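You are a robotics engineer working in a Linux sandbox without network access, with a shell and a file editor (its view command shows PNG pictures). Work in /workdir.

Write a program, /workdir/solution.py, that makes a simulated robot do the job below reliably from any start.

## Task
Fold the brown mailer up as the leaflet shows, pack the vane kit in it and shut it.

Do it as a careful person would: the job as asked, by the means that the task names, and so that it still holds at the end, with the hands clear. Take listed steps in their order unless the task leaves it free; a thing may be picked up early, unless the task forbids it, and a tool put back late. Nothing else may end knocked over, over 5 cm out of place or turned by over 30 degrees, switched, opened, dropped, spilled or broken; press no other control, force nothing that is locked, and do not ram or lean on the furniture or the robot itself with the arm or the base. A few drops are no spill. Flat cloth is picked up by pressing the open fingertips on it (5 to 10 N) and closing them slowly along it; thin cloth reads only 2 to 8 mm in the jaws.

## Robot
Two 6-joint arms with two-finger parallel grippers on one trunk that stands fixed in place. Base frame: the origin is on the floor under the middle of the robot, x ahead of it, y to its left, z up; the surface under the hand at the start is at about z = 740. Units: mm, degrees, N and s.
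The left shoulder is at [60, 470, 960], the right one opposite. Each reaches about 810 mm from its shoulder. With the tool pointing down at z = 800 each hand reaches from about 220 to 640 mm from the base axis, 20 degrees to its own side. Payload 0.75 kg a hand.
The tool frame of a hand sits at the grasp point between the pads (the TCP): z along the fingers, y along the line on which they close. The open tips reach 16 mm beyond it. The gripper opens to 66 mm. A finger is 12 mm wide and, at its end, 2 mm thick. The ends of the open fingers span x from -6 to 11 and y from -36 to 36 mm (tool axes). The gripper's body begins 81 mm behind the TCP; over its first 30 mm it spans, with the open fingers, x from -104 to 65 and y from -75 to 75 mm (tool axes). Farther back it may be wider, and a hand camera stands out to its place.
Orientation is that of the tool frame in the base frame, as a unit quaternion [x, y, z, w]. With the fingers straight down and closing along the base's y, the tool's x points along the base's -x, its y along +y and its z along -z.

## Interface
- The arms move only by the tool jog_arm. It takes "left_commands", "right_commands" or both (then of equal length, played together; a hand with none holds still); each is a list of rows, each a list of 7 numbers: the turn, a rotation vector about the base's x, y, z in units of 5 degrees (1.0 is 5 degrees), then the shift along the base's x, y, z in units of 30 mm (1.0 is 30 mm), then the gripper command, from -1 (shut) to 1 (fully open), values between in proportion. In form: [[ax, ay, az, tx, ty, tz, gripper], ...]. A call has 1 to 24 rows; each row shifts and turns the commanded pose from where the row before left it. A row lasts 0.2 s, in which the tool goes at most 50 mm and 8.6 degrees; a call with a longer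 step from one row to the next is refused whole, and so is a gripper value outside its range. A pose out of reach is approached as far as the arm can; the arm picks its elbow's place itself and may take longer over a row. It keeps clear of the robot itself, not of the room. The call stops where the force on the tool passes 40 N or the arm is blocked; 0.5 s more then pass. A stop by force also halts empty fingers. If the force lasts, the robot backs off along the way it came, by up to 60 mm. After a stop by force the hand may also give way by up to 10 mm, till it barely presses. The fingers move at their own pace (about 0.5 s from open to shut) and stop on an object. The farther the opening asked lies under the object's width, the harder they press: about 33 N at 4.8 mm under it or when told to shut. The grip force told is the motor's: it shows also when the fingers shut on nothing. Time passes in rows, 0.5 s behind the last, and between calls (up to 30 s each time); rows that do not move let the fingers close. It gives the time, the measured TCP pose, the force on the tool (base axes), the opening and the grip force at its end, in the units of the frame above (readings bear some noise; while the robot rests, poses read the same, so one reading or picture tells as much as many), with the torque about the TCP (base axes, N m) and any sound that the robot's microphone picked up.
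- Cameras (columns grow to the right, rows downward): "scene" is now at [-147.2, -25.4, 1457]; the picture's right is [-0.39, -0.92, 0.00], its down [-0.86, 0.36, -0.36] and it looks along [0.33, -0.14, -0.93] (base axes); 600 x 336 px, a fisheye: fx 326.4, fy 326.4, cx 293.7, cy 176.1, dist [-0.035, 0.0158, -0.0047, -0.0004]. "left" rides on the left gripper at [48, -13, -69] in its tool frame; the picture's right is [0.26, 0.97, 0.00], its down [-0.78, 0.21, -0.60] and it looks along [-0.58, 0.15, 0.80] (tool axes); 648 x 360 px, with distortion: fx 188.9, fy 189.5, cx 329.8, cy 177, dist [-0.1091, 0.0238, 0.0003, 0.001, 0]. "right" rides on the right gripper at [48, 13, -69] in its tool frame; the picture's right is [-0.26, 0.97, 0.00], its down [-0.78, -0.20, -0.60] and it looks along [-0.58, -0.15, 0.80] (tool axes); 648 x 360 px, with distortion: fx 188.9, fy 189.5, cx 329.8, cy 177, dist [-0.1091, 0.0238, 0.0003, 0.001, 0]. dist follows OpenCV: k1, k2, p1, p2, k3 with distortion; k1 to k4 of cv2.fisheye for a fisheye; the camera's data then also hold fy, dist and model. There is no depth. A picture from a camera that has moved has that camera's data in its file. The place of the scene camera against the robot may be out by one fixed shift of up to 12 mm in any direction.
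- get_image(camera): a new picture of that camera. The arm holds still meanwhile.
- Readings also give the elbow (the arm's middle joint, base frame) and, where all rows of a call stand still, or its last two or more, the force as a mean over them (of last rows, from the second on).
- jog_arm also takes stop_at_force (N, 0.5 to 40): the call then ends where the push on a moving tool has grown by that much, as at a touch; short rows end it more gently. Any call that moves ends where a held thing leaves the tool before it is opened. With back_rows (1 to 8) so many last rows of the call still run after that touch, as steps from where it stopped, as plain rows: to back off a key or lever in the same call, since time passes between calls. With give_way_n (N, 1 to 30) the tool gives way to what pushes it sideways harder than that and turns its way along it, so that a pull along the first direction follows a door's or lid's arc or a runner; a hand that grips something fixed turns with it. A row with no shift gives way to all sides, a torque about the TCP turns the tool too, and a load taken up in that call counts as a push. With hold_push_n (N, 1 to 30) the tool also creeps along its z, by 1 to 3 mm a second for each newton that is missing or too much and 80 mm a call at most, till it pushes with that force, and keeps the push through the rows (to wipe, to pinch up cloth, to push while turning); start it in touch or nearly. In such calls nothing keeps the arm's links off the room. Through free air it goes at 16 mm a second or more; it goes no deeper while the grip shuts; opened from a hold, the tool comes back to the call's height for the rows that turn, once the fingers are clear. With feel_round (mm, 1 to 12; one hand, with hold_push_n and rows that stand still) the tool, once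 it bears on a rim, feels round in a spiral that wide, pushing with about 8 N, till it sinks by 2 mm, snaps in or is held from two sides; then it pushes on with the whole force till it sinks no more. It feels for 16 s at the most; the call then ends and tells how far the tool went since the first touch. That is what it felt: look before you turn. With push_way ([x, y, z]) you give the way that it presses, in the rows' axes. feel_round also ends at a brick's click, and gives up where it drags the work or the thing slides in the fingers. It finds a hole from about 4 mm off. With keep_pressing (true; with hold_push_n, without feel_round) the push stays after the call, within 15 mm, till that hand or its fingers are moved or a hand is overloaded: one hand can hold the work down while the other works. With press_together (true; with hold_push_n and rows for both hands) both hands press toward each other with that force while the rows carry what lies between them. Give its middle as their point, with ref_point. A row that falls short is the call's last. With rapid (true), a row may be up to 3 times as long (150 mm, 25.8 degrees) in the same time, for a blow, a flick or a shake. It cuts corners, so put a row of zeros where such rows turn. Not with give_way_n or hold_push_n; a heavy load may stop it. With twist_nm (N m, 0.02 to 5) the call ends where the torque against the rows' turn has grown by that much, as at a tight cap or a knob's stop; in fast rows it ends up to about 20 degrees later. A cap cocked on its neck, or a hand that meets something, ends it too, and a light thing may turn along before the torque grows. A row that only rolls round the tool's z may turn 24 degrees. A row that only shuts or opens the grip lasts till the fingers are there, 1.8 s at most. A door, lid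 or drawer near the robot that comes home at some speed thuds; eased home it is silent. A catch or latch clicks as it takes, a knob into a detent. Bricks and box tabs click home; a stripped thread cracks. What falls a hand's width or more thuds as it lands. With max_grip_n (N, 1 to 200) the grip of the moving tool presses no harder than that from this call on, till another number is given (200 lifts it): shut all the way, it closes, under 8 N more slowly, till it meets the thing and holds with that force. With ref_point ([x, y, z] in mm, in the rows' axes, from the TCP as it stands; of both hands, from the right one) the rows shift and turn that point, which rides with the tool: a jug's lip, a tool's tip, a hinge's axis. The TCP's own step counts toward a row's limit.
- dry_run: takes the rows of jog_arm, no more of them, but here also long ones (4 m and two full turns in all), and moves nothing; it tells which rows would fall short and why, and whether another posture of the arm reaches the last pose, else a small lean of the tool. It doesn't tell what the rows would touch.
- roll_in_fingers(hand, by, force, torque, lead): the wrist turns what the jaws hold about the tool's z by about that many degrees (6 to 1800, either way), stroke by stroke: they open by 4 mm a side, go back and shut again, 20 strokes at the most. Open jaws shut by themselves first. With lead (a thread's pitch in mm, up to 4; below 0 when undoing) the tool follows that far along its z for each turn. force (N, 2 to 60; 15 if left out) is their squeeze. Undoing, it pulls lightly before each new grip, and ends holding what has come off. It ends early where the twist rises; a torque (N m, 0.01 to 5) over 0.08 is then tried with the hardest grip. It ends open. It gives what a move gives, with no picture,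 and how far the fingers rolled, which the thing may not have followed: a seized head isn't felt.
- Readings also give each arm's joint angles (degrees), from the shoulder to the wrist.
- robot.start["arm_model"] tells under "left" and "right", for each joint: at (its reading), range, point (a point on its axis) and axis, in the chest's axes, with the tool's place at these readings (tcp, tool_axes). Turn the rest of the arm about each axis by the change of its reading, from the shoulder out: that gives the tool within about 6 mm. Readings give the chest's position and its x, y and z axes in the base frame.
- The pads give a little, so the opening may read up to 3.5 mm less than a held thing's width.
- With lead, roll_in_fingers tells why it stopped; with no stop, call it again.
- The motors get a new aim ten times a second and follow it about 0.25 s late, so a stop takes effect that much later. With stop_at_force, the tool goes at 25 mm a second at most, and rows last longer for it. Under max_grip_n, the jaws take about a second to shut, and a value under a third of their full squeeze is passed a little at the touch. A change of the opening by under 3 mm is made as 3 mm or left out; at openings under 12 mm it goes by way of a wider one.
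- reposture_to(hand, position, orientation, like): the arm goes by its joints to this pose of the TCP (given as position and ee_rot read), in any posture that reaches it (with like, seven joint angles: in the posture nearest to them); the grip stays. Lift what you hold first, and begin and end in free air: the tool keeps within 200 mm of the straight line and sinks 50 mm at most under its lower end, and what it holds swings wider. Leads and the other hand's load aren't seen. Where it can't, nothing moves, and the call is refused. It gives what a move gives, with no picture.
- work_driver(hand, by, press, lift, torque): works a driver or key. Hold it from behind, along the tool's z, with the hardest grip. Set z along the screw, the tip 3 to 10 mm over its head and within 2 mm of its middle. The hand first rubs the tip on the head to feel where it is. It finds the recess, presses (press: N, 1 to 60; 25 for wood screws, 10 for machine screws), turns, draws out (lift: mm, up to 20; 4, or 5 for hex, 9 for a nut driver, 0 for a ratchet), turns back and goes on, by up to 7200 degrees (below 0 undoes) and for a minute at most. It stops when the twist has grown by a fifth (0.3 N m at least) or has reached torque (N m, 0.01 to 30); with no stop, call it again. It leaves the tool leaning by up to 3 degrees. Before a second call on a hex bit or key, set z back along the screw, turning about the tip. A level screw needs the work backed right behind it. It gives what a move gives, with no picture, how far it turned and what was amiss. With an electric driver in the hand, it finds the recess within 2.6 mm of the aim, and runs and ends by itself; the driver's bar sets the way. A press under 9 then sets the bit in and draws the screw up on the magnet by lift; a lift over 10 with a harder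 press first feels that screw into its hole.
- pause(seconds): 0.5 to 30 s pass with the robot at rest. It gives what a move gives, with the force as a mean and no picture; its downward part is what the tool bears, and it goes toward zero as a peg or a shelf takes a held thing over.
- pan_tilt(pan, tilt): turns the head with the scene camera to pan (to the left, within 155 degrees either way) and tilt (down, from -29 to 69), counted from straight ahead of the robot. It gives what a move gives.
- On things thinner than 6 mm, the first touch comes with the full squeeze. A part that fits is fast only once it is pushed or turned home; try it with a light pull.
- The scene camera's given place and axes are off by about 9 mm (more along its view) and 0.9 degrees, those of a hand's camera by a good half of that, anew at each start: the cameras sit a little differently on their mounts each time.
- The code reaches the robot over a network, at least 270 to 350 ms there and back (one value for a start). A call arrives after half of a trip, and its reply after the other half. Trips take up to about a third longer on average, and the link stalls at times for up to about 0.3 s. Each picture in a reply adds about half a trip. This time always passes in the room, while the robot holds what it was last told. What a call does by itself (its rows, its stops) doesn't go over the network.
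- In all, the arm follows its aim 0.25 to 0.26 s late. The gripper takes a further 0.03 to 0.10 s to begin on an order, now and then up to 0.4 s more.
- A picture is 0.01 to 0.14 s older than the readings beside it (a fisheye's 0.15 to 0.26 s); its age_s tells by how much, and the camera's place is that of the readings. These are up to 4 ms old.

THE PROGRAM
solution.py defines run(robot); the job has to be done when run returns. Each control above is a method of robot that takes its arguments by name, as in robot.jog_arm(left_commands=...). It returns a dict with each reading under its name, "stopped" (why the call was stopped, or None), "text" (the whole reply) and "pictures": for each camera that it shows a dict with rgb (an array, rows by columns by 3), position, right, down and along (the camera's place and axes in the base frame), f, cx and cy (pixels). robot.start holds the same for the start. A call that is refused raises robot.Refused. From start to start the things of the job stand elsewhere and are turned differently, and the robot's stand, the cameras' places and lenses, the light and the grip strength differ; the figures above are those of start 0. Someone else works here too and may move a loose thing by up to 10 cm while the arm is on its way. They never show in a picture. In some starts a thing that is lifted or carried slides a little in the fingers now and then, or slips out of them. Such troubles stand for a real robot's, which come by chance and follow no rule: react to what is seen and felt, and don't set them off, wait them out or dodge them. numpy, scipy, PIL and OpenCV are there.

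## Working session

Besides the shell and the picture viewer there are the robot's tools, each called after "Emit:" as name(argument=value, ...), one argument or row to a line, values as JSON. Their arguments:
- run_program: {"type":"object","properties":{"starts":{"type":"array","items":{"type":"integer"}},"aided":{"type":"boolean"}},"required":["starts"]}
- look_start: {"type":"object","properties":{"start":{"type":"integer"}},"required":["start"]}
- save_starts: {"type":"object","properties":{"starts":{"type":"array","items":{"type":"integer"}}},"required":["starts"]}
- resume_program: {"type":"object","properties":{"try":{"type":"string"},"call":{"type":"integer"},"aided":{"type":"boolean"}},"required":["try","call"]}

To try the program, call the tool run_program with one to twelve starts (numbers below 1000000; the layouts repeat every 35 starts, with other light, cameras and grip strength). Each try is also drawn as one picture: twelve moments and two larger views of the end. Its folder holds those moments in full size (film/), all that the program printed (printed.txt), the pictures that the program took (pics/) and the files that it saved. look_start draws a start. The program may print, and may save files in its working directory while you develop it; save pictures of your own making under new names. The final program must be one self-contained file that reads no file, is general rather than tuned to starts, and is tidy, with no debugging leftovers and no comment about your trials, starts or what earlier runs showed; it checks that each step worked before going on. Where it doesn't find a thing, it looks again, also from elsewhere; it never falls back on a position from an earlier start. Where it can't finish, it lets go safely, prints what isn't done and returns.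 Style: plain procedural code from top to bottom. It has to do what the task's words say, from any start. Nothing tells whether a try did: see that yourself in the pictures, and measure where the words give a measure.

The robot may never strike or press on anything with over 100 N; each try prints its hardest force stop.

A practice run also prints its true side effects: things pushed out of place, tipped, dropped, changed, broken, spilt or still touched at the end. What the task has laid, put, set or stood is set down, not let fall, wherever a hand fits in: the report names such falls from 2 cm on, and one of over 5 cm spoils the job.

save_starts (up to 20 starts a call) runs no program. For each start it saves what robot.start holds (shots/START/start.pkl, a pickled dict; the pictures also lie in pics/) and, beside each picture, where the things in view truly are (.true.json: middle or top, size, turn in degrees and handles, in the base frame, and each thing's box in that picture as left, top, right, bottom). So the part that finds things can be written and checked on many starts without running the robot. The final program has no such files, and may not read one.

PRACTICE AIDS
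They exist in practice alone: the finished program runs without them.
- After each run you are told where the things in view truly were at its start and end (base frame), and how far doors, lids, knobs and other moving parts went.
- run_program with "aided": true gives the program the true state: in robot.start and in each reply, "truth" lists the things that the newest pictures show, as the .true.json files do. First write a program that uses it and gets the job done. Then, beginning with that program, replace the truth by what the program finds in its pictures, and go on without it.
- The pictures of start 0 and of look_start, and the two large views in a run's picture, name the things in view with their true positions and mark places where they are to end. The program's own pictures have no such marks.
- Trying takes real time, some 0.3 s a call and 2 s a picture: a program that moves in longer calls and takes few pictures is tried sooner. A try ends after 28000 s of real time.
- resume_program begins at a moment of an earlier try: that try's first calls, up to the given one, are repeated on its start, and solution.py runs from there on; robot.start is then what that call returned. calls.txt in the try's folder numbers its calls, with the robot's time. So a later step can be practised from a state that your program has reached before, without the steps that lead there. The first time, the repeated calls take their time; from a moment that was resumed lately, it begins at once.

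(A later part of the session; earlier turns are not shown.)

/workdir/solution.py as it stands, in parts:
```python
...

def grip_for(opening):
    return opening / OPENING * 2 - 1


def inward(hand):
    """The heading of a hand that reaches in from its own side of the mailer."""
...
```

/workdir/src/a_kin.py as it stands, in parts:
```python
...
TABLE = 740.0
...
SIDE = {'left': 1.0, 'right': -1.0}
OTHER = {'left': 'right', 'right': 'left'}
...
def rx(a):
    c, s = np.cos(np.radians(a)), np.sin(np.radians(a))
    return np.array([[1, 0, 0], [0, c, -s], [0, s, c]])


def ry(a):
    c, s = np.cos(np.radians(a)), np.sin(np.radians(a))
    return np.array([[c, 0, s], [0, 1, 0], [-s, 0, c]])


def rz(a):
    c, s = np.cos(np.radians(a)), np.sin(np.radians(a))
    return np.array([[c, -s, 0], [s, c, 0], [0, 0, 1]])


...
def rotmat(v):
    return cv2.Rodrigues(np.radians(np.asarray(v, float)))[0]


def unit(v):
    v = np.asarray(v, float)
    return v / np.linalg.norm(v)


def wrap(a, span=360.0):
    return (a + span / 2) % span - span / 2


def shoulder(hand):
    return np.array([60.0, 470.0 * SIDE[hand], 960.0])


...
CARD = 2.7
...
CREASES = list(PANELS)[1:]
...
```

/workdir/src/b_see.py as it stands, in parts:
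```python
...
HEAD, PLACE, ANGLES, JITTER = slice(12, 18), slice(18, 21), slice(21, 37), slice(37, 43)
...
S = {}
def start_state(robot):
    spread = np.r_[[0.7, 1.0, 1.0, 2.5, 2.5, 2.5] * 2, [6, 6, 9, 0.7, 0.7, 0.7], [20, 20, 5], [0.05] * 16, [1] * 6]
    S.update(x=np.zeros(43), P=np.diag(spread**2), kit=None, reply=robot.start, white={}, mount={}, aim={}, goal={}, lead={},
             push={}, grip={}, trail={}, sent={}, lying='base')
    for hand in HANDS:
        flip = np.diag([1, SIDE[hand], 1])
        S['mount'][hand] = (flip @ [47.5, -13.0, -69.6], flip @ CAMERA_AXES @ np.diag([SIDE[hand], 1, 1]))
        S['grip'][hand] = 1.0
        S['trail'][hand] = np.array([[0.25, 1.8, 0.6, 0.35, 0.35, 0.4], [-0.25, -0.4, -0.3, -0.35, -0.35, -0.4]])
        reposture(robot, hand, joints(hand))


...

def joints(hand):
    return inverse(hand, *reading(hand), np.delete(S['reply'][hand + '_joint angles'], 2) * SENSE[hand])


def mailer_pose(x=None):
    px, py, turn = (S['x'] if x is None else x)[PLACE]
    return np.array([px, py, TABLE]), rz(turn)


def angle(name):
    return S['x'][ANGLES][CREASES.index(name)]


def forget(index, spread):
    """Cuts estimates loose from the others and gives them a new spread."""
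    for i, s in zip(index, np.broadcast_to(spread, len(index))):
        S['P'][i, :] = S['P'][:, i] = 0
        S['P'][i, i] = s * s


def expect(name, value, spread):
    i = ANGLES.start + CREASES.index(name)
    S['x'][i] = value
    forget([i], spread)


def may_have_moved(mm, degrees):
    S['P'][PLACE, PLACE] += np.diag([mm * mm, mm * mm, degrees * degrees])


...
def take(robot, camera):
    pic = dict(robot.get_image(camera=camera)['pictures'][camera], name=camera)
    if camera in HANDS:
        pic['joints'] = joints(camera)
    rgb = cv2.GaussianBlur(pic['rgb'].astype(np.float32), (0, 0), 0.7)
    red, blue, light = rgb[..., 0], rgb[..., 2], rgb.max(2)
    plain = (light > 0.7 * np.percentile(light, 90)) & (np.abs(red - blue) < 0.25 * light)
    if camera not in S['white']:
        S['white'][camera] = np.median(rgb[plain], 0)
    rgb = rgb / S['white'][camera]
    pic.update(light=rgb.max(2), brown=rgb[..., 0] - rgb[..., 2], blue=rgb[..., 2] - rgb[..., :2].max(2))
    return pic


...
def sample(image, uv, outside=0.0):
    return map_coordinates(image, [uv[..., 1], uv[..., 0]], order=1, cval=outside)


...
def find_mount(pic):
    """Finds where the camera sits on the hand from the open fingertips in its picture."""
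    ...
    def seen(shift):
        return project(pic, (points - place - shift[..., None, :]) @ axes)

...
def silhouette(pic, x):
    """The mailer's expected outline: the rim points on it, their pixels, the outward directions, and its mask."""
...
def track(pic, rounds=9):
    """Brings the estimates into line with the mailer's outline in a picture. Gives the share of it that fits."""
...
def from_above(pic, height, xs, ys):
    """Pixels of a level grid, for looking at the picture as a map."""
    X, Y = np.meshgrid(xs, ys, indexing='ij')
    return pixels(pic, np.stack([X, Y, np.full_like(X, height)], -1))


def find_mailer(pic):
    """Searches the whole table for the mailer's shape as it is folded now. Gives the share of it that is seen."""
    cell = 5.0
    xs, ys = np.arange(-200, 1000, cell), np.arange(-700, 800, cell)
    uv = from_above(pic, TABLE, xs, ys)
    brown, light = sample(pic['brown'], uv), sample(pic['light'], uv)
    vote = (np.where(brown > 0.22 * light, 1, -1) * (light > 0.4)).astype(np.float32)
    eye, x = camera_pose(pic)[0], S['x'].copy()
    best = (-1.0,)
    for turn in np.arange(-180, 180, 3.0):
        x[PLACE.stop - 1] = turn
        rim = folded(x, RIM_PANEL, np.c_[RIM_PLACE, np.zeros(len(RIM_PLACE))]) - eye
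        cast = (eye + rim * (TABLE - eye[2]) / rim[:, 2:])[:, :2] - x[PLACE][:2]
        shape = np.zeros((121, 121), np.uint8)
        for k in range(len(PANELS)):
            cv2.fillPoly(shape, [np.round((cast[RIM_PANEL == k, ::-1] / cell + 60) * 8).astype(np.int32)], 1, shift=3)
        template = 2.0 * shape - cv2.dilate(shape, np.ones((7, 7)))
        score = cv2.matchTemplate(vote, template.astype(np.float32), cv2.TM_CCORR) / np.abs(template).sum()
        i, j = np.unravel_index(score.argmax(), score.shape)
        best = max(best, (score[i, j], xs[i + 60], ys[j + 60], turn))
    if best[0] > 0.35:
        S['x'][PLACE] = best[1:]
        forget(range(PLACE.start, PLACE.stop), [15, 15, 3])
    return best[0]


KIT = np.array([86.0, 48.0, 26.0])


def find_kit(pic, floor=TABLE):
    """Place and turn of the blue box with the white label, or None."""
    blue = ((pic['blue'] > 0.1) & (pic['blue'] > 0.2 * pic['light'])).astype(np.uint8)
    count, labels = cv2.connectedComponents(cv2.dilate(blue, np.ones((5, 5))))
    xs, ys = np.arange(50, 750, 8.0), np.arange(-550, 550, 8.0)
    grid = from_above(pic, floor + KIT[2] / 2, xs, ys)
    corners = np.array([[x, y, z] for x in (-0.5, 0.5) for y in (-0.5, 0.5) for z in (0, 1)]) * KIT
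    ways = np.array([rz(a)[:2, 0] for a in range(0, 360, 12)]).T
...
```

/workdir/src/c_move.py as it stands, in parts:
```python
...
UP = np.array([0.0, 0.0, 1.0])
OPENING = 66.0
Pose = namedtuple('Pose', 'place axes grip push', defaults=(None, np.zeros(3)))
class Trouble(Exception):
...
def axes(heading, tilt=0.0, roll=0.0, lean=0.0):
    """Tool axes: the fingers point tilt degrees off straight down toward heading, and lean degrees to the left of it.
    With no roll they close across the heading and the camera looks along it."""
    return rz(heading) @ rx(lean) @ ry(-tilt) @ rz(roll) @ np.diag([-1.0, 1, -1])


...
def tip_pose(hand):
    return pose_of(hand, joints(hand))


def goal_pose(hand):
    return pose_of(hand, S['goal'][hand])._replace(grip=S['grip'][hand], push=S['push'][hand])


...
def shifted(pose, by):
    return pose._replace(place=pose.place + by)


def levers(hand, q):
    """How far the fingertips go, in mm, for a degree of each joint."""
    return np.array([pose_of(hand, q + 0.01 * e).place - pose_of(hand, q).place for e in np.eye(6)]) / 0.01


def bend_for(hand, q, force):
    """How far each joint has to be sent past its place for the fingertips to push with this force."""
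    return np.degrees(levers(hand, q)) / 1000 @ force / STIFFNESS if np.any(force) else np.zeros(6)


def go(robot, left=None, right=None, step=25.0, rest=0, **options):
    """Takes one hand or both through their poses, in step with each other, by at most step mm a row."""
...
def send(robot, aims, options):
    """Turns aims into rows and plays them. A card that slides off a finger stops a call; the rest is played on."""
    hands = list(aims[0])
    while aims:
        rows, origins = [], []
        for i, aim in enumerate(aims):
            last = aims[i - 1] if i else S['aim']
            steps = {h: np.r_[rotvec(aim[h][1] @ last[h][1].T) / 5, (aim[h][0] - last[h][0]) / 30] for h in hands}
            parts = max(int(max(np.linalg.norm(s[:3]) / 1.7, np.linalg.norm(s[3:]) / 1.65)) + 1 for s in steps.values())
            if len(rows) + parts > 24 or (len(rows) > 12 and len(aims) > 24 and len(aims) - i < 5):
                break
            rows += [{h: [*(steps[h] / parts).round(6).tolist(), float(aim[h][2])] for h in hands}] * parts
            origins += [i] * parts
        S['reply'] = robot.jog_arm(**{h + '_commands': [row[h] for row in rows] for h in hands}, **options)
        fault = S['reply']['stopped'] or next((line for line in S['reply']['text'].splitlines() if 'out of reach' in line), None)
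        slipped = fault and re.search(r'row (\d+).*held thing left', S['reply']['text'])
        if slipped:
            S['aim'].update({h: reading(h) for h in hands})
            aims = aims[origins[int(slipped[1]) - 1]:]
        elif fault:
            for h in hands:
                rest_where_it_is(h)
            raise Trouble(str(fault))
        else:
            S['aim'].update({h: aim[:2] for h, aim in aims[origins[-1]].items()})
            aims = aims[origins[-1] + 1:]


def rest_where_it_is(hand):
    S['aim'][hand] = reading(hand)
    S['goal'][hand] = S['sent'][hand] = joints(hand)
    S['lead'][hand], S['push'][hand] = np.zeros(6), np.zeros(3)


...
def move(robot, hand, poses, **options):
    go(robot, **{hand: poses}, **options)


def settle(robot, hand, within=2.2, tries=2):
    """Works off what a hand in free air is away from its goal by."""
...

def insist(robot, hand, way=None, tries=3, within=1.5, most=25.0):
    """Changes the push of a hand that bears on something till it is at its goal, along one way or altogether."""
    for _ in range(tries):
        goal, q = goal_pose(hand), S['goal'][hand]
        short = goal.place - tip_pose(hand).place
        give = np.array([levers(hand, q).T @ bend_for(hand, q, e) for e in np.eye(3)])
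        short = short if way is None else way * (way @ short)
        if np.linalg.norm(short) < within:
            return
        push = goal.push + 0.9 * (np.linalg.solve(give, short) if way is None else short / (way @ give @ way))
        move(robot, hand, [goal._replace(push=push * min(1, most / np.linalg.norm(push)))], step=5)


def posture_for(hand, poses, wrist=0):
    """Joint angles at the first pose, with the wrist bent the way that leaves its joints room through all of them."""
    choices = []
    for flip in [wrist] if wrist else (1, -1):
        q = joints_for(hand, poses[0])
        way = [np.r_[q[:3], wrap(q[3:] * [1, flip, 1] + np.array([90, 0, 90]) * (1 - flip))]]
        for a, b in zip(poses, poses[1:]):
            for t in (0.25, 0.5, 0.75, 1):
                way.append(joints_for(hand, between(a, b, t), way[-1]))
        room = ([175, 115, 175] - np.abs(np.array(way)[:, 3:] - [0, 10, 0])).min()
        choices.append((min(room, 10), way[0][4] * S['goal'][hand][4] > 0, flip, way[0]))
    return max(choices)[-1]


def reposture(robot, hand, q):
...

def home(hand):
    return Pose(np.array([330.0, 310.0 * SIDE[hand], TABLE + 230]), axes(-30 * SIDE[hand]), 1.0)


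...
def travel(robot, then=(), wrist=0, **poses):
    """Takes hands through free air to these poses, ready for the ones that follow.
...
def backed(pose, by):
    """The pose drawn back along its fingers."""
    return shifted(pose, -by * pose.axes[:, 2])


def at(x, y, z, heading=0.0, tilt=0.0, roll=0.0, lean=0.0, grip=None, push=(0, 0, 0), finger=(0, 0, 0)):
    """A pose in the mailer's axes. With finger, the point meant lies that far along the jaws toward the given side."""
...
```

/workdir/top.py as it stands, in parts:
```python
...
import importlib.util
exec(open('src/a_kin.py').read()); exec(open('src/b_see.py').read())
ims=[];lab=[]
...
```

```bash
cd /workdir && cp -r src src_v1 && python3 - <<'E'
import re
def sub(f,a,b,n=1):
    s=open(f).read(); assert s.count(a)>=1,(f,a); open(f,'w').write(s.replace(a,b) if n==0 else s.replace(a,b,n))
f='src/b_see.py'
sub(f,"""    S.update(x=np.zeros(43), P=np.diag(spread**2), kit=None, reply=robot.start, white={}, mount={}, aim={}, goal={}, lead={},
             push={}, grip={}, trail={}, sent={}, lying='base')
""","""    S.update(x=np.zeros(43), P=np.diag(spread**2), lying='base', reply=robot.start, head=None, white={}, mount={}, aim={},
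             goal={}, sent={}, lead={}, trail={}, push={}, grip={}, clicks=0, done=set(), carrying=False)
    S['x'][PLACE] = WORK_PLACE
""")
sub(f,"""        S['trail'][hand] = np.array([[0.25, 1.8, 0.6, 0.35, 0.35, 0.4], [-0.25, -0.4, -0.3, -0.35, -0.35, -0.4]])
        reposture(robot, hand, joints(hand))
""","""        S['trail'][hand] = np.array([[0.25, 1.8, 0.6, 0.35, 0.35, 0.4], [-0.25, -0.4, -0.3, -0.35, -0.35, -0.4]])
        rest_where_it_is(hand)
""")
sub(f,"""def joints(hand):""","""def width(hand):
    return S['reply'][hand + '_gripper_width']


def joints(hand):""")
sub(f,"""    pic.update(light=rgb.max(2), brown=rgb[..., 0] - rgb[..., 2], blue=rgb[..., 2] - rgb[..., :2].max(2))
    return pic
""","""    light, brown = rgb.max(2), rgb[..., 0] - rgb[..., 2]
    vote = (np.where(brown > 0.22 * light, 1, -1) * (light > 0.4)).astype(np.float32)
    return dict(pic, light=light, brown=brown, vote=vote, blue=rgb[..., 2] - rgb[..., :2].max(2))
""")
sub(f,"""    uv = from_above(pic, TABLE, xs, ys)
    brown, light = sample(pic['brown'], uv), sample(pic['light'], uv)
    vote = (np.where(brown > 0.22 * light, 1, -1) * (light > 0.4)).astype(np.float32)
""","""    vote = sample(pic['vote'], from_above(pic, TABLE, xs, ys))
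""")
sub(f,"""        forget(range(PLACE.start, PLACE.stop), [15, 15, 3])
    return best[0]
""","""        forget(range(PLACE.start, PLACE.stop), [15, 15, 3])


def find_bend(pic, names):
    \"\"\"Picks the bend of these creases, all alike, with which the mailer best covers what is brown in a picture.\"\"\"
    def likeness(bend):
        x = S['x'].copy()
        x[[ANGLES.start + CREASES.index(name) for name in names]] = bend
        return (silhouette(pic, x)[-1] * pic['vote']).sum() - 1.5 * abs(bend - angle(names[0]))

    best = max([angle(names[0]), *range(-18, 97, 6)], key=likeness)
    for name in names:
        expect(name, best, 5)
""")
sub(f,'''"""Searches the whole table for the mailer's shape as it is folded now. Gives the share of it that is seen."""''','''"""Searches the whole table for the mailer's shape as it is folded now."""''')
f='src/c_move.py'
sub(f,"""        fault = S['reply']['stopped'] or""","""        S['clicks'] += ' '.join(re.findall('heard:.*', S['reply']['text'])).count('click')
        fault = S['reply']['stopped'] or""")
a=open(f).read(); i=a.index('def insist('); j=a.index('def posture_for(')
a=a[:i]+'''def bear_down(robot, hand, most):
    """Changes the downward push of a hand that bears on something so that it comes to the height of its goal."""
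    goal, q = goal_pose(hand), S['goal'][hand]
    high = tip_pose(hand).place[2] - goal.place[2]
    if abs(high) > 1.5:
        give = levers(hand, q)[:, 2] @ bend_for(hand, q, UP)
        move(robot, hand, [goal._replace(push=-UP * np.clip(0.9 * high / give - goal.push[2], 0, most))], step=5)


def wait(robot, seconds):
    S['reply'] = robot.pause(seconds=seconds)


def feel(hand, least, most, what):
    """Makes sure that the jaws hold something of this thickness."""
    if not least <= width(hand) <= most:
        raise Trouble(f'{what} is not in the jaws')


'''+a[j:]
a=a.replace('''def home(hand):''','''def grip_for(opening):
    return opening / OPENING * 2 - 1


def home(hand):''')
open(f,'w').write(a.rstrip()+'\n')
E
cat > src/d_prep.py <<'E'


# ---------------------------------------------------------------- looking, pressing, sliding

FIRST_PLACE = np.array([352.0, 0.0, -145.0])
SECOND_PLACE = np.array([327.0, -10.0, -113.0])
WORK_PLACE = np.array([378.0, 0.0, -90.0])
KIT_PLACE = np.array([470.0, -330.0])
# the left hand's place, heading, tilt, roll and way of bending its wrist; the right hand mirrors it
VIEWS = ((370, 170, 190, 50, 0, 0, 1), (280, 150, 120, 60, 10, -50, 1), (400, 160, 100, 90, 30, 80, 1),
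         (330, 140, 90, 110, 45, 0, -1), (420, 150, 110, 100, 25, -20, -1))


def go_home(robot, *hands):
    """Lifts the hands straight up out of the work, then takes them aside."""
    rise = {h: goal_pose(h)._replace(push=np.zeros(3)) for h in hands or HANDS
            if np.linalg.norm(goal_pose(h).place - home(h).place) > 15}
    if rise:
        go(robot, **{h: [p, shifted(p, UP * np.clip(TABLE + 130 - p.place[2], 0, 110))] for h, p in rise.items()}, step=30)
        travel(robot, **{h: home(h) for h in rise})


def lift_off(robot, hand, back=60, rise=30):
    """Takes the push off a hand and draws it away."""
    pose = goal_pose(hand)._replace(push=np.zeros(3))
    move(robot, hand, [pose, backed(pose, 15)], step=12)
    move(robot, hand, [shifted(backed(pose, back), rise * UP)])


def survey(robot, *doubtful):
    """Finds the mailer with the head's camera, wherever it has got to, and how far some groups of creases are bent."""
    go_home(robot)
    for head in ((0, 50), (20, 55), (-20, 55), (0, 42)):
        if S['head'] != head:
            S['reply'], S['head'] = robot.pan_tilt(pan=head[0], tilt=head[1]), head
        pic = take(robot, 'scene')
        may_have_moved(8, 3)
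        share = track(pic)
        if share < 0.65:
            find_mailer(pic)
            share = track(pic)
        if doubtful:
            for names in doubtful:
                find_bend(pic, names)
            may_have_moved(4, 2)
            share = track(pic)
        if share > 0.55:
            return pic
    raise Trouble('the mailer is not to be seen')


def look(robot, camera):
    """Makes sure of where the mailer is before a hand goes in."""
    may_have_moved(2.5, 1)
    pic = take(robot, camera)
    if track(pic) < 0.55:
        raise Trouble('the mailer is not where it was')
    return pic


def calibrate(robot):
    """Looks at the mailer from several postures, which tells each arm's errors."""
    for x, y, z, heading, tilt, roll, wrist in VIEWS:
        travel(robot, wrist=wrist,
               **{h: Pose(np.array([x, y * s, TABLE + z]), axes(-heading * s, tilt, roll * s), 1.0) for h, s in SIDE.items()})
        for hand in HANDS:
            pic = take(robot, hand)
            if hand + ' camera' not in S['done'] and find_mount(pic):
                S['done'].add(hand + ' camera')
            track(pic)


def press(robot, force, **poses):
    """Lowers hands from just above these poses until they bear on what is there with this force."""
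    go(robot, **{h: [shifted(p, 10 * UP)] for h, p in poses.items()})
    go(robot, **{h: [p, p._replace(push=-0.4 * force * UP)] for h, p in poses.items()}, step=5)
    for _ in range(3):
        short = {h: force - S['reply'][h + '_ft_force'][2] for h in poses}
        if max(np.abs(list(short.values()))) < 4:
            return
        go(robot, **{h: [p._replace(push=S['push'][h] - 0.7 * short[h] * UP)] for h, p in poses.items()}, step=5)


def fingertip(hand, place):
    """Shut fingers on a place, leaning toward their shoulder as far as the reach needs, and away from the trunk."""
    way = place - shoulder(hand)
    tilt = np.clip((np.hypot(*way[:2]) - 480) / 4.5, 5, 45)
    return Pose(place, ry(np.clip((300 - place[0]) / 2.2, 0, 28)) @ axes(np.degrees(np.arctan2(way[1], way[0])), tilt), -1.0)


def slide(robot, **ways):
    """Presses fingertips on the first places of their ways and draws what lies under them along."""
    ways = {h: [fingertip(h, p) for p in way] for h, way in ways.items()}
    press(robot, 15, **{h: way[0] for h, way in ways.items()})
    go(robot, **{h: [p._replace(push=S['push'][h] + 4 * unit(p.place - before.place)) for before, p in zip(way, way[1:])]
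                 for h, way in ways.items()}, step=12)
    ends = {h: way[-1]._replace(place=tip_pose(h).place) for h, way in ways.items()}
    go(robot, **{h: [p, shifted(p, 30 * UP)] for h, p in ends.items()}, step=12)


def look_for_kit(robot):
    """Finds the kit, with the head's camera or else with a hand's."""
    kit = find_kit(take(robot, 'scene'))
    for hand, x, y in (('right', 330, -150), ('right', 480, -200), ('right', 300, -330), ('left', 380, 130)):
        if kit is None:
            travel(robot, **{hand: Pose(np.array([x, y, TABLE + 240.0]), axes(-60 * SIDE[hand]), 1.0)})
            kit = find_kit(take(robot, hand))
            go_home(robot)
    if kit is None:
        raise Trouble('the vane kit is not to be seen')
    return kit


def clear_table(robot):
    """Slides the kit aside, out of the way of the blank and the hands."""
    for _ in range(5):
        go_home(robot)
        kit = look_for_kit(robot)
        if np.linalg.norm(kit[:2] - KIT_PLACE) < 40:
            return
        travel(robot, right=fingertip('right', np.r_[kit[:2], TABLE + 90])._replace(grip=1.0))
        near = find_kit(take(robot, 'right'))
        if near is not None and np.linalg.norm(near[:2] - kit[:2]) < 45:
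            move(robot, 'right', [fingertip('right', np.r_[near[:2], TABLE + 60])])
            slide(robot, right=[np.r_[p, TABLE + KIT[2] + 2] for p in np.linspace(near[:2], KIT_PLACE, 6)])
    raise Trouble('the vane kit could not be moved aside')


def stroke(start, end):
    """The ways of one or two fingertips that take the blank from one place and turn to another, or None."""
    spots = [(s * x, y) for s in (-1, 1) for x, y in ((172, 0), (115, 0), (55, -78), (45, 155), (55, 78), (0, 35), (0, 0))]
    ways = [np.array([np.r_[p[:2], TABLE + CARD + 1] + rz(p[2]) @ [*spot, 0] for p in np.linspace(start, end, 7)])
            for spot in spots]
    far = {h: np.array([np.hypot(*(w - shoulder(h))[:, :2].T).max() if w[:, 0].min() > 258 else 1e3 for w in ways]) for h in HANDS}
    if start[2] == end[2]:
        cost, hand, i = min((np.hypot(*spot) + 3 * max(far[h][i] - 520, 0) + 0.1 * far[h][i], h, i)
                            for h in HANDS for i, spot in enumerate(spots))
        return {hand: ways[i]}
    pairs = [((a - b)[:, 1].min(), i, j) for i, a in enumerate(ways) for j, b in enumerate(ways)
             if far['left'][i] < 600 and far['right'][j] < 600]
    apart, i, j = max(pairs, default=(0, 0, 0))
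    return {'left': ways[i], 'right': ways[j]} if apart > 150 else None


def offset_from(place):
    """How far the mailer has to go, and to turn, to come to a place."""
    return np.r_[place[:2] - S['x'][PLACE][:2], wrap(place[2] - S['x'][PLACE][2])]


def square_up(robot):
    """Slides and turns the blank to where both hands reach its front wall. It is turned near the robot,
    where its long end has room to swing."""
    for _ in range(12):
        survey(robot)
        start, off = S['x'][PLACE].copy(), offset_from(FIRST_PLACE)
        if np.hypot(*off[:2]) < 10 and abs(off[2]) < 4:
            return
        most = np.clip(off[2], -50, 50) if abs(off[2]) > 2.5 and np.hypot(*off[:2]) < 130 else 0
        for turn in (most, most / 2, 0):
            end = start + [off[0] - 25 * (abs(off[2] - turn) > 20), off[1], turn]
            ways = stroke(start, end)
            if ways:
                break
        travel(robot, **{h: fingertip(h, way[0] + 60 * UP) for h, way in ways.items()})
        slide(robot, **ways)
        S['x'][PLACE] = end
        may_have_moved(10, 4)
    raise Trouble('the blank could not be brought square')


def get_ready(robot):
    """Learns the errors of arms and cameras and makes room on the table."""
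    survey(robot)
    calibrate(robot)
    clear_table(robot)
    square_up(robot)
    calibrate(robot)
E
cat > src/e_fold.py <<'E'


# ---------------------------------------------------------------- the front and the back

def inward(hand):
    """The heading of a hand that reaches in from its own side of the mailer."""
    return 90.0 - 90.0 * SIDE[hand]


def taken_along(pose, place):
    """The pose that goes with the mailer if that is put in another place."""
    turn = rz(place[2] - S['x'][PLACE][2])
    return pose._replace(place=np.r_[place[:2], TABLE] + turn @ (pose.place - mailer_pose()[0]), axes=turn @ pose.axes)


def caught_up(hand):
    """The mailer has gone along with the hand that holds it, by as much as that is off its goal across the front wall."""
    across = mailer_pose()[1][:, 1]
    S['x'][PLACE][:2] += across[:2] * (across @ (tip_pose(hand).place - goal_pose(hand).place))


def carry(robot, hand, place):
    """The hand that holds the mailer takes it along the table to another place."""
    pose, start = goal_pose(hand), S['x'][PLACE].copy()
    way = [taken_along(pose, p)._replace(push=np.zeros(3)) for p in np.linspace(start, start + offset_from(place), 5)]
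    move(robot, hand, way + [way[-1]._replace(push=pose.push)], step=10)
    S['x'][PLACE] = place
    may_have_moved(3, 3)
    feel(hand, 1, 8, 'the front wall')


def wall_pose(hand, name, turn, radius=40.0, lag=0.0, opening=CARD, touch=-4.0, push=0.0, rise=0.0, x=78.0, tilt=None):
    """A hand astride the front or back wall, with its fingertips at this radius from the crease. The hand may lag
    behind the wall's turn; its outer finger then meets the wall touch mm up from its tip. The base may rise from the back."""
    side = 1 if name == 'back' else -1
    tilt = tilt or 48.5 + 1.5 * side
    origin, frame = mailer_pose()
    wall, plane = [rx(side * (t - 90) - rise) for t in (turn, turn - lag)]
    crease = [-SIDE[hand] * x, 52.5, CARD / 2] + rx(-rise) @ [0, 52.5 * (side - 1), 0]
    point = crease + wall @ [0, side * CARD / 2, radius + touch] + plane @ [0, -side * opening / 2, -touch]
    grip = grip_for(opening) if opening > 12 else -1.0
    return Pose(origin + frame @ point, frame @ plane @ axes(inward(hand), tilt), grip, -push * UP)


def pry_pose(tip, force=0.0, grip=None, opening=OPENING, drag=0.0):
    """The right hand with one fingertip on the base and the other beyond the front wall's edge, tipped over the first."""
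    origin, frame = mailer_pose()
    inner = np.array([55, -52.5 + 8 - (OPENING - opening) / 2, CARD])
    return Pose(origin + frame @ (inner - rx(-tip)[:, 1] * opening / 2), frame @ rx(-tip) @ axes(180), grip,
                frame @ [0, drag, -force])


def catch_pose(turn, opening, gap=0.0, push=0.0):
    """The left hand with its outer finger under the front wall's edge."""
    pose = wall_pose('left', 'front', turn, lag=turn - 62, opening=opening, touch=13, push=push, x=60)
    return shifted(pose, -gap * mailer_pose()[1][:, 1])


def tipping():
    return [wall_pose('left', 'front', 62 - 0.35 * rise, push=2, rise=rise, x=60) for rise in np.linspace(0, 82, 8)]


def overbending(hand, name, radius, x):
    """The hand turns a wall in its jaws till it leans over the base; then the wall swivels on between the fingertips."""
    way = []
    for turn in (75, 90, 105, 120, 129, 138, 146.5):
        lag = max(turn - 122, 0)
        pose = wall_pose(hand, name, turn, radius, lag, CARD + 10 * np.sin(np.radians(lag)), 0, (turn - 50) / 5.5, x=x)
        way.append(pose._replace(grip=-1.0))
    return way


def pry_edge(robot, deeper):
    """One right fingertip bears on the base; the other pinches the front wall's edge against it and takes it up by
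    friction while the hand tips over. The hand first feels for the table and the base, to lie level with them.
    Tells whether the edge has come up."""
    lowest = []
    for tip, rise in ((-7, 5.3), (3, 0)):
        touch = shifted(pry_pose(tip, grip=1.0), rise * UP)
        move(robot, 'right', [shifted(touch, 3 * UP), touch, touch._replace(push=-5 * UP)], step=5)
        now = tip_pose('right')
        lowest.append(now.place[2] - abs(now.axes[2, 1]) * OPENING / 2)
    level = -1.8 - deeper - np.degrees((lowest[1] - lowest[0] - CARD) / OPENING)
    move(robot, 'right', [pry_pose(level, 5), pry_pose(level, 15)], step=3)
    move(robot, 'right', [pry_pose(level, 15, grip_for(53))], rest=1, max_grip_n=10.5)
    span = width('right')
    move(robot, 'right', [pry_pose(tip, 15, opening=span, drag=3) for tip in [level, *np.linspace(level + 1, 16, 6)]], step=6)
    caught_up('right')
    return width('right') > 56


def catch_front(robot, deeper):
    """Gets the front wall into the left jaws, which wait beside its edge while the right hand pries that up."""
    flat, turn = angle('front') < 16, np.clip(angle('front'), 21, 62)
    later = [taken_along(p, SECOND_PLACE) for p in tipping()]
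    later += [taken_along(p, WORK_PLACE) for p in overbending('left', 'front', 40, 60)]
    travel(robot, then=later, left=backed(catch_pose(turn + 1, 40, 11), 55))
    if flat:
        travel(robot, then=[pry_pose(0), pry_pose(30)], right=shifted(pry_pose(0, grip=1.0), 60 * UP))
    look(robot, 'left')
    if flat:
        look(robot, 'right')
        move(robot, 'right', [shifted(pry_pose(-7), 15 * UP)], step=15)
        settle(robot, 'right')
    move(robot, 'left', [catch_pose(turn + 1, 40, 11)], step=15)
    settle(robot, 'left')
    if flat and not pry_edge(robot, deeper):
        raise Trouble('the front wall slid off the fingertip')
    move(robot, 'left', [catch_pose(turn, 16, 3), catch_pose(turn, 11)], rest=1, step=5)
    if flat:
        move(robot, 'right', [pry_pose(16, 3, 1.0, 64)], rest=2, max_grip_n=200)
        lift_off(robot, 'right', 60, 20)
    expect('front', 22, 8)
    feel('left', 1, 25, 'the front wall')
    move(robot, 'left', [catch_pose(t, CARD + (62 - t) / 5, push=4) for t in np.linspace(turn, 62, 5)[1:]], step=6)
    feel('left', 1, 8, 'the front wall')
    expect('front', 62, 3)
    go_home(robot, 'right')


def tip_base(robot):
    """The left hand tips the base up while the right hand holds the back wall down, which bends the back crease."""
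    holder = at(55, 70, CARD + 2, 180, 35, -90, 30, grip=-1.0)
    travel(robot, then=[holder], right=shifted(holder, 60 * UP))
    press(robot, 18, right=holder)
    move(robot, 'left', tipping(), step=12)
    wait(robot, 8)
    move(robot, 'left', tipping()[:3:-1], step=15)
    lift_off(robot, 'right', 30, 30)
    go_home(robot, 'right')
    move(robot, 'left', tipping()[3::-1], step=15)
    expect('back', 38, 6)
    feel('left', 1, 8, 'the front wall')


def overbend(robot, hand, name, x):
    """Bends the wall that is in the jaws far past upright and keeps it there, so that it stays upright afterwards."""
    move(robot, hand, overbending(hand, name, 44, x)[:2], step=10)
    feel(hand, 1, 6, f'the {name} wall')
    radius = tip_pose(hand).place[2] - TABLE - CARD / 2
    caught_up(hand)
    way = overbending(hand, name, radius, x)
    move(robot, hand, way[2:4], step=8)
    move(robot, hand, way[4:], step=6, rest=1, max_grip_n=13)
    for _ in range(2):
        bear_down(robot, hand, 24)
    wait(robot, 8)
    expect(name, 86, 5)
    feel(hand, 1, 14, f'the {name} wall')
    move(robot, hand, [p._replace(push=p.push / 3) for p in way[-2:1:-1]] + [wall_pose(hand, name, 92, radius, x=x)], step=10)
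    move(robot, hand, [wall_pose(hand, name, 90, radius, x=x)._replace(grip=grip_for(28))], rest=1, max_grip_n=200)
    lift_off(robot, hand, 50, 20)
    may_have_moved(6, 3)


def grasp_wall(robot, hand, name, x):
    """Takes the end of a wall that has come up some way into the jaws."""
    def astride():
        return wall_pose(hand, name, angle(name), 46, lag=min(angle(name) - 52, 0), touch=8, x=x)

    travel(robot, then=overbending(hand, name, 40, x), **{hand: backed(astride(), 80)._replace(grip=grip_for(44))})
    look(robot, hand)
    move(robot, hand, [backed(astride(), d)._replace(grip=grip_for(44)) for d in (60, 0)], step=15)
    settle(robot, hand)
    move(robot, hand, [astride()], rest=3)
    move(robot, hand, [wall_pose(hand, name, 62, 46, push=4, x=x)], step=8)
    feel(hand, 1, 8, f'the {name} wall')
    expect(name, 62, 3)


def raise_front(robot):
    """Stands the front wall up, and on the way uses it as a handle to break the back crease."""
    survey(robot, ['front'], ['back'])
    if angle('front') < 16:
        square_up(robot)
    if angle('front') < 55:
        S['pries'] = S.get('pries', -1) + 1
        catch_front(robot, (0.0, 0.4, -0.3, 0.7)[S['pries'] % 4])
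    else:
        grasp_wall(robot, 'left', 'front', 60)
    for _ in range(3):
        if angle('back') < 25:
            carry(robot, 'left', SECOND_PLACE)
            look(robot, 'scene')
            tip_base(robot)
            carry(robot, 'left', WORK_PLACE)
            find_bend(take(robot, 'scene'), ['back'])
    if angle('back') < 25:
        raise Trouble('the back wall does not come up')
    if np.abs(offset_from(WORK_PLACE)).max() > 8:
        carry(robot, 'left', WORK_PLACE)
    look(robot, 'scene')
    overbend(robot, 'left', 'front', 60)


def raise_back(robot):
    survey(robot, ['back'])
    bring_back(robot)
    grasp_wall(robot, 'right', 'back', 76)
    overbend(robot, 'right', 'back', 76)
    survey(robot, ['back'])
    if angle('back') < 72:
        raise Trouble('the back wall has sprung back')
E
cat > src/f_ears.py <<'E'


# ---------------------------------------------------------------- the ears

def holding(hand, opening=CARD, turn=90.0, push=0.0):
    return wall_pose(hand, 'front', turn, 28, opening=CARD, push=push, x=36, tilt=38)._replace(grip=grip_for(opening))


def hold(robot, hand):
    """Takes the front wall deep in the jaws and bears down on it, which keeps the mailer still and that wall upright.
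    A mailer that has strayed is taken back to its place."""
    turn = np.clip(angle('front'), 70, 90)
    travel(robot, then=[holding(hand)], **{hand: backed(holding(hand, 40, turn), 75)})
    look(robot, hand)
    move(robot, hand, [backed(holding(hand, 40, turn), 50), holding(hand, 30, turn)], step=15)
    settle(robot, hand)
    move(robot, hand, [holding(hand, 0, turn)], rest=1, max_grip_n=200)
    move(robot, hand, [holding(hand, 0, push=6)], step=6)
    feel(hand, 1, 5, 'the front wall')
    expect('front', 90, 1.5)
    if strayed(15, 5):
        carry(robot, hand, WORK_PLACE)


def let_go(robot, hand):
    move(robot, hand, [holding(hand, 0), holding(hand, 26)], rest=1)
    move(robot, hand, [backed(holding(hand, 26), 55)], step=15)
    expect('front', 88, 3)
    may_have_moved(3, 2)


def strayed(mm, degrees):
    off = offset_from(WORK_PLACE)
    return np.hypot(*off[:2]) > mm or abs(off[2]) > degrees


def bring_back(robot):
    """Puts the half-folded mailer back where the hands reach round it, if it has strayed far."""
    if abs(offset_from(WORK_PLACE)[0]) > 45:
        hand = 'left' if S['x'][PLACE][1] > 0 else 'right'
        spot = at(0, -15, CARD + 1 + KIT[2] * ('kit' in S['done'])).place
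        travel(robot, **{hand: fingertip(hand, spot + 110 * UP)})
        slide(robot, **{hand: np.linspace(spot, spot + [*offset_from(WORK_PLACE)[:2], 0], 5)})
        S['x'][PLACE][:2] = WORK_PLACE[:2]
        may_have_moved(10, 5)
        survey(robot)
    if strayed(25, 9):
        hold(robot, 'left')
        let_go(robot, 'left')
        survey(robot)


# a flap's turn; the sweeping fingertip's radius, distance from the flap and height over an ear's foot; swing, opening
SWEEP = ((0, 36, 15, 14, 28, 40), (0, 36, 4, 14, 28, 40), (25, 36, 3, 14, 20, 40), (55, 33, 4, 16, 8, 40), (90, 27, 3, 22, 0, 40),
         (115, 23, 2, 25, 0, 34), (135, 21, 1.5, 25, 0, 24), (155, 20, 1.5, 25, 0, 14), (172, 19, 1.5, 25, 0, 0))


def flap_way(hand, flap):
    """One finger sweeps an ear or a wing round its crease while the other comes up behind the panel that it hangs on;
    then the jaws pinch both."""
    s, w = -SIDE[hand], -1 if flap == 'front ear' else 1
    way = []
    for turn, radius, off, height, swing, opening in SWEEP:
        crease, tilt = 84.9, 49 + min(turn, 90) / 15
        if flap == 'front ear':
            tilt, swing = 45, 0
        elif flap == 'wing':
            crease, tilt, radius, height = 77.1, 62, min(radius, 33), 112
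        c, n = np.cos(np.radians(turn)), np.sin(np.radians(turn))
        x, y = crease + radius * c + off * n, 52.5 - radius * n + off * c
        way.append(at(s * x, w * y, height, inward(hand) + s * swing, tilt, grip=grip_for(opening),
                      finger=(0, -w * max(opening, 6) / 2, 0)))
    return way


def fold_flap(robot, hand, flap):
    """Folds an ear or a wing flat onto its panel, from where it springs back to a right angle."""
    name = f'{hand} {flap}'
    way = flap_way(hand, flap)
    travel(robot, then=way, **{hand: shifted(backed(way[0], 50), 20 * UP)})
    look(robot, hand)
    way = flap_way(hand, flap)
    move(robot, hand, [backed(way[0], 35), way[0]], step=15)
    move(robot, hand, way[1:5], step=6)
    expect(name, 50, 25)
    move(robot, hand, way[5:], step=6)
    feel(hand, 2.7, 6, f'the {name}')
    S['done'].add(name)
    expect(name, 92, 6)
    move(robot, hand, way[-2:3:-1] + [backed(way[4], 25)], step=10)
    move(robot, hand, [backed(way[4], 60)])


def fold_ears(robot, hand):
    survey(robot)
    bring_back(robot)
    hold(robot, OTHER[hand])
    for flap in ('back ear', 'front ear'):
        if f'{hand} {flap}' not in S['done']:
            fold_flap(robot, hand, flap)
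    let_go(robot, OTHER[hand])
E
cat > src/g_sides.py <<'E'


# ---------------------------------------------------------------- the side walls

# outer wall, top and inner wall; the leading fingertip's place along the inner wall and off it; lean, opening, tilt
ROLL = ((15, 6, 5, 35, 15, 45, 0, 8), (32, 10, 9, 34, 7, 45, 0, 18), (52, 14, 12, 32, 3, 45, 0, 30),
        (72, 18, 16, 31, 3, 45, 20, 38), (88, 28, 16, 31, 3, 45, 44, 38), (90, 55, 15, 31, 4, 38, 48, 38),
        (90, 74, 16, 32, 4.5, 30, 50, 38), (90, 88, 32, 34, 4.5, 15, 46, 38), (90, 88, 57, 35, 3, 4, 34, 38))


def side_pose(hand, x, z, lean, opening, tilt):
    """A hand that closes across its side wall, with its leading fingertip at this place."""
    origin, frame = mailer_pose()
    s = -SIDE[hand]
    turn = ry(s * lean)
    place = [s * x, tilt / 3, z] + turn @ [s * opening / 2, 0, 0]
    return Pose(origin + frame @ place, frame @ turn @ axes(90, tilt), grip_for(opening) if opening > 12 else -1.0)


def roll_way(hand):
    """One finger takes the side up and over the ears while the other comes to lie outside; then the jaws pinch it home."""
    way = []
    for outer, top, inner, along, off, *rest in ROLL:
        turns = np.radians(np.cumsum([outer, top, inner, -90]))
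        x, z = [88.3, CARD / 2] + np.array([np.cos(turns), np.sin(turns)]) @ [53, 6.9, along, off]
        way.append(side_pose(hand, x, z, *rest))
    return way + [side_pose(hand, 68, 24, 0, 24, 38), side_pose(hand, 80.5, 25, 0, 9.5, 38)]


def heeled(hand, pose, degrees):
    """The pose of a hand that holds the mailer, when that is tipped over the base's edge on this hand's side."""
    origin, frame = mailer_pose()
    pivot = origin + frame @ [-SIDE[hand] * 88.3, 0, 0]
    turn = rotmat(-SIDE[hand] * degrees * frame[:, 1])
    return Pose(pivot + turn @ (pose.place - pivot), turn @ pose.axes, pose.grip)


def raise_side(robot, hand):
    """The holding hand heels the mailer over, so that the other gets its fingers under the flat side and takes it up."""
    holder = OTHER[hand]
    travel(robot, then=roll_way(hand), **{hand: side_pose(hand, 235, 70, 45, 0, 0)})
    look(robot, hand)
    level, way = goal_pose(holder), roll_way(hand)
    go(robot, **{holder: [heeled(holder, level, d) for d in (0, 5, 10)],
                 hand: [side_pose(hand, 235, z, 45, 0, 0) for z in (50, 30, 13)]}, step=10)
    move(robot, hand, [side_pose(hand, 184, 13, 45, 0, 0)], step=10)
    move(robot, hand, way[:1], step=8)
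    go(robot, **{holder: [heeled(holder, level, 5), level], hand: way[:2]}, step=8)
    move(robot, hand, way[2:-3], step=6)


def retake_side(robot, hand):
    """Gets the jaws round a side that has sprung half open, and stands it up again."""
    way = [side_pose(hand, *row, 38) for row in ((150, 110, 45, 66), (133, 75, 45, 66), (93, 75, 45, 66), (50, 84, 42, 62))]
    travel(robot, then=way + roll_way(hand)[6:], **{hand: way[0]})
    look(robot, hand)
    move(robot, hand, way[1:] + roll_way(hand)[6:-3], step=8)


def roll_side(robot, hand):
    """Rolls a side wall over its ears and pinches its inner wall in against them."""
    names = [f'{hand} {part}' for part in ('outer', 'top', 'inner')]
    survey(robot, names)
    if angle(names[0]) > 78:
        return
    bring_back(robot)
    hold(robot, OTHER[hand])
    if angle(names[0]) < 25:
        raise_side(robot, hand)
    else:
        retake_side(robot, hand)
    way = roll_way(hand)
    move(robot, hand, way[-3:-1], step=6)
    move(robot, hand, way[-1:], step=4, rest=2)
    for name in names:
        expect(name, 90, 3)
    move(robot, hand, way[-1:], rest=1, max_grip_n=14)
    move(robot, hand, [way[-1]._replace(push=-12 * UP)], step=4)
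    move(robot, hand, [way[-1], way[-1]._replace(grip=grip_for(26))], rest=2, max_grip_n=200)
    move(robot, hand, [shifted(goal_pose(hand), 60 * UP)])
    let_go(robot, OTHER[hand])
    survey(robot, names)
    if angle(names[0]) < 78:
        raise Trouble(f'the {hand} side wall has sprung open')


def seat_tabs(robot, hand):
    """Presses on a side wall's top till its tabs click into their slots."""
    s = -SIDE[hand]
    survey(robot)
    for y, force in ((-4, 24), (-4, 30), (20, 30), (-26, 30)):
        if S['clicks'] >= (2 if hand == 'left' else 4):
            return
        top = at(s * 83.5, y, 57, inward(hand), 4, 0, -16 * s, grip=-1.0)
        travel(robot, then=[top], **{hand: shifted(top, [-25, 0, 50])})
        press(robot, force, **{hand: top})
        wait(robot, 2)
        lift_off(robot, hand, 40, 0)
    raise Trouble(f'the tabs of the {hand} side wall do not click')
E
cat > src/h_pack.py <<'E'


# ---------------------------------------------------------------- the kit

def steady(robot, hand, force):
    """Bears on the outer edge of a side wall's top, which keeps the mailer still and leaves its inside free."""
    def top():
        return at(-SIDE[hand] * 83, -5, 61, inward(hand), 62, grip=grip_for(60))

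    travel(robot, then=[top()], **{hand: shifted(backed(top(), 40), 20 * UP)})
    look(robot, hand)
    move(robot, hand, [shifted(top(), 12 * UP)], step=13)
    settle(robot, hand, 1.2)
    press(robot, force, **{hand: top()})


def kit_pose(kit, height, grip=1.0):
    """The right hand over the kit, closing across its width."""
    return Pose(np.r_[kit[:2], TABLE + height], axes(90 + wrap(kit[2] - 90, 180), 15), grip)


def packing(y, z, grip=None):
    """The right hand over the base, leaning away from the lid."""
    return at(8, y, z, 180, 15, 0, -5, grip=grip)


def is_packed(kit):
    origin, frame = mailer_pose()
    x, y = (kit[:2] - origin[:2]) @ frame[:2, :2]
    return abs(x) < 45 and abs(y) < 32


def pick_kit(robot, kit):
    travel(robot, then=[kit_pose(kit, 10), packing(4, 15)], right=kit_pose(kit, 90))
    near = find_kit(take(robot, 'right'))
    if near is None or np.linalg.norm(near[:2] - kit[:2]) > 45:
        raise Trouble('the vane kit is not where it was')
    move(robot, 'right', [kit_pose(near, 45)])
    settle(robot, 'right', 1.5)
    move(robot, 'right', [kit_pose(near, 10)], step=13)
    settle(robot, 'right')
    move(robot, 'right', [kit_pose(near, 10, -1.0)], rest=1, max_grip_n=15)
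    feel('right', 42, 53, 'the vane kit')
    S['carrying'] = True
    move(robot, 'right', [kit_pose(near, 28, -1.0)], step=12)


def pack_kit(robot):
    """Takes the kit low over the table to the mailer's side, lifts it in and sets it down on the base."""
    survey(robot)
    bring_back(robot)
    kit = look_for_kit(robot)
    if not is_packed(kit):
        steady(robot, 'left', 13)
        pick_kit(robot, kit)
        over = packing(-25, 88, -1.0)
        beside = shifted(over, mailer_pose()[1] @ [185, 0, 0])
        travel(robot, then=[over, packing(4, 15)], right=shifted(beside, -60 * UP))
        feel('right', 42, 53, 'the vane kit')
        move(robot, 'right', [beside, over, packing(-20, 78), packing(3, 72)], step=20)
        feel('right', 42, 53, 'the vane kit')
        settle(robot, 'right')
        move(robot, 'right', [packing(3, 14), packing(3, 14)._replace(push=-3 * UP)], step=8)
        move(robot, 'right', [packing(3, 14, grip_for(56))], rest=1, max_grip_n=200)
        S['carrying'] = False
        move(robot, 'right', [packing(3, 40), packing(-3, 62), packing(-25, 85)], step=12)
        lift_off(robot, 'left')
        survey(robot)
        if not is_packed(look_for_kit(robot)):
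            raise Trouble('the vane kit is not in the mailer')
    S['done'].add('kit')
E
python3 - <<'E'
s=open('/workdir/src_v1/i_lid.py').read()
new='''

# ---------------------------------------------------------------- the lid

def fold_wing(robot, hand):
    """The other hand holds the lid from above meanwhile."""
    holder = OTHER[hand]

    def astride(opening, rise=0):
        return at(SIDE[holder] * (12 - rise / 2), 52.5, 143 + rise, inward(holder), 20 + rise / 4, grip=grip_for(opening))

    survey(robot)
    bring_back(robot)
    travel(robot, then=[astride(0)], **{holder: astride(44, 80)})
    look(robot, holder)
    move(robot, holder, [astride(44, 75), astride(36)], step=15)
    settle(robot, holder)
    move(robot, holder, [astride(0)], rest=2)
    feel(holder, 1, 5, 'the lid')
    move(robot, holder, [astride(0)._replace(push=-5 * UP)], step=6)
    if f'{hand} wing' not in S['done']:
        fold_flap(robot, hand, 'wing')
    move(robot, holder, [astride(0), astride(30)], rest=1)
    move(robot, holder, [astride(30, 80)], step=15)
    may_have_moved(3, 2)


def tuck_grip(lid, tuck, opening=0.0, radius=19.0, tilt=17.0):
    """The right hand astride the tuck flap, at this radius from its crease, for given bends of lid and flap."""
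    origin, frame = mailer_pose()
    place = [-19, 53, 54.25] + rx(lid) @ [0, 0, 101.6] + rx(lid + tuck) @ [0, 0, radius]
    return Pose(origin + frame @ place, frame @ rx(lid + tuck) @ axes(180, tilt), grip_for(opening))


def bend_tuck(robot):
    """The right hand takes the tuck flap from above and turns it forward while the lid leans back."""
    bends = [(0, 0), (-3, 25), (-10, 50), (-20, 75), (-32, 100), (-42, 116), (-50, 130)]
    travel(robot, then=[tuck_grip(*b) for b in bends], right=tuck_grip(0, 0, 44, 75, 32))
    look(robot, 'right')
    first = angle('lid'), angle('tuck')
    move(robot, 'right', [tuck_grip(*first, 44, 65, 30), tuck_grip(*first, 36)], step=15)
    settle(robot, 'right')
    move(robot, 'right', [tuck_grip(*first)], rest=2)
    feel('right', 1, 5, 'the tuck flap')
    move(robot, 'right', [tuck_grip(*b) for b in bends if b[1] > first[1] + 10], step=7)
    wait(robot, 8)
    expect('lid', -17, 6)
    expect('tuck', 75, 5)
    feel('right', 1, 5, 'the tuck flap')
    move(robot, 'right', [tuck_grip(*b) for b in ((-35, 108), (-22, 88), (-12, 76))], step=10)
    move(robot, 'right', [tuck_grip(-12, 76, 24)], rest=1)
    move(robot, 'right', [tuck_grip(-12, 76, 24, 62)], step=12)


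# the lid's bend; how far from the tuck flap the rear fingertip bears on it; the hand's turn, opening and push
SHUT = ((-8, 20, 0, 66, 0), (20, 20, 0, 66, 0), (42, 21, 0, 66, 0), (53, 26, 0, 64, 1), (53, 30, 0, 50, 1), (55, 31, 12, 44, 1),
        (58, 32, 23, 39, 2), (68, 32, 27, 38, 4), (76, 32, 19, 37, 5), (78, 31, 10, 60, 5), (84, 28, 3, 60, 6))


def over_lid(lid, inset, turn, opening, push=0.0, tilt=17.0):
    """The right hand astride the corner between lid and tuck flap, with its rear fingertip on the lid."""
    origin, frame = mailer_pose()
    place = [-15, 53, 54.25] + rx(lid) @ [0, CARD / 2, 101.6 - inset] + rx(turn) @ [0, -opening / 2, 1.5]
    return Pose(origin + frame @ place, frame @ rx(turn) @ axes(180, tilt), grip_for(opening), -push * UP)


def lower_lid(robot):
    """One finger brings the lid down while the other keeps the tuck flap bent so far that it goes in behind the front wall."""
    travel(robot, then=[over_lid(*row) for row in SHUT], right=shifted(over_lid(0, 20, 0, 66, tilt=32), 70 * UP))
    look(robot, 'right')
    first = min(angle('lid') - 10, 40)
    move(robot, 'right', [shifted(over_lid(first, 20, 0, 66, tilt=32), 62 * UP), over_lid(first, 20, 0, 66)], step=15)
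    way = [over_lid(*row) for row in SHUT if row[0] > first]
    expect('lid', 52, 10)
    move(robot, 'right', way[:-7], step=10)
    for pose in way[-7:]:
        move(robot, 'right', [pose], step=6)
    press(robot, 12, right=over_lid(90, 28, 3, 60))
    wait(robot, 4)
    lift_off(robot, 'right', 40, 0)


def see_lid(robot):
    """Looks at the lid from the side, to see how far it is down."""
    travel(robot, right=at(210, 0, 60, 180, 35, grip=1.0))
    pic = take(robot, 'right')
    find_bend(pic, ['lid'])
    may_have_moved(3, 1.5)
    track(pic)
    return angle('lid')


def shut_lid(robot):
    survey(robot, ['lid'], ['tuck'])
    bring_back(robot)
    steady(robot, 'left', 18)
    if angle('tuck') < 50 and angle('lid') < 20:
        bend_tuck(robot)
    lower_lid(robot)
    lift_off(robot, 'left')
    go_home(robot, 'left')
    expect('lid', 89, 3)
    expect('tuck', 88, 4)
    if see_lid(robot) < 84:
        expect('tuck', 65, 8)
        raise Trouble('the lid has sprung open')
'''
open('/workdir/src/i_lid.py','w').write(new)
E
cat > src/j_run.py <<'E'


# ---------------------------------------------------------------- the job

def draw_back(robot):
    """Sets the kit down if it is in the hand, lets go of the card and takes both hands out of the work."""
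    for _ in range(3):
        try:
            if S['carrying'] and width('right') > 40:
                pose = goal_pose('right')
                press(robot, 6, right=shifted(pose, (TABLE + 14 - pose.place[2]) * UP))
            S['carrying'] = False
            poses = {h: goal_pose(h)._replace(push=np.zeros(3)) for h in HANDS
                     if np.linalg.norm(goal_pose(h).place - home(h).place) > 15}
            for hand, pose in poses.items():
                move(robot, hand, [pose._replace(grip=grip_for(min(width(hand) + 20, OPENING)))], rest=1, max_grip_n=200)
            for hand in list(poses)[::-1]:
                lift_off(robot, hand, 50, 15)
            may_have_moved(8, 4)
            go_home(robot)
            return
        except Trouble:
            S['carrying'] = False


def attempt(robot, tries, step, *args):
    """Does a step. After a mishap the hands draw back, and the step begins again with a fresh look."""
    for left in reversed(range(tries)):
        try:
            return step(robot, *args)
        except Trouble:
            draw_back(robot)
            if not left:
                raise


def run(robot):
    start_state(robot)
    steps = [('making room', 4, get_ready), ('the front wall', 10, raise_front), ('the back wall', 4, raise_back)]
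    steps += [(f'the {hand} ears', 4, fold_ears, hand) for hand in HANDS[::-1]]
    steps += [(f'the {hand} side wall', 4, roll_side, hand) for hand in HANDS]
    steps += [(f'the {hand} tabs', 2, seat_tabs, hand) for hand in HANDS]
    steps += [('packing the kit', 6, pack_kit)]
    steps += [(f'the {hand} wing', 4, fold_wing, hand) for hand in HANDS[::-1]]
    steps += [('shutting the lid', 5, shut_lid)]
    for i, (_, *step) in enumerate(steps):
        try:
            attempt(robot, *step)
        except Trouble as trouble:
            print(f'Stopped: {trouble}. Not done: ' + ', '.join(name for name, *_ in steps[i:]) + '.')
            return
    draw_back(robot)
    print('The mailer is folded, packed and shut.')
E
grep -n "reposture(robot, hand, joints" src_v1/*.py; sed -n 1,12p runs/060_start9/calls.txt | cut -c1-200
```

```text
src_v1/b_see.py:21:        reposture(robot, hand, joints(hand))
1 1.0 s reposture_to
2 2.1 s reposture_to
3 3.6 s jog_arm
4 6.4 s jog_arm
5 7.9 s pan_tilt
6 8.2 s get_image
7 10.8 s jog_arm
8 11.2 s get_image
9 12.1 s get_image
10 16.9 s jog_arm
11 17.3 s get_image
12 18.0 s get_image
```

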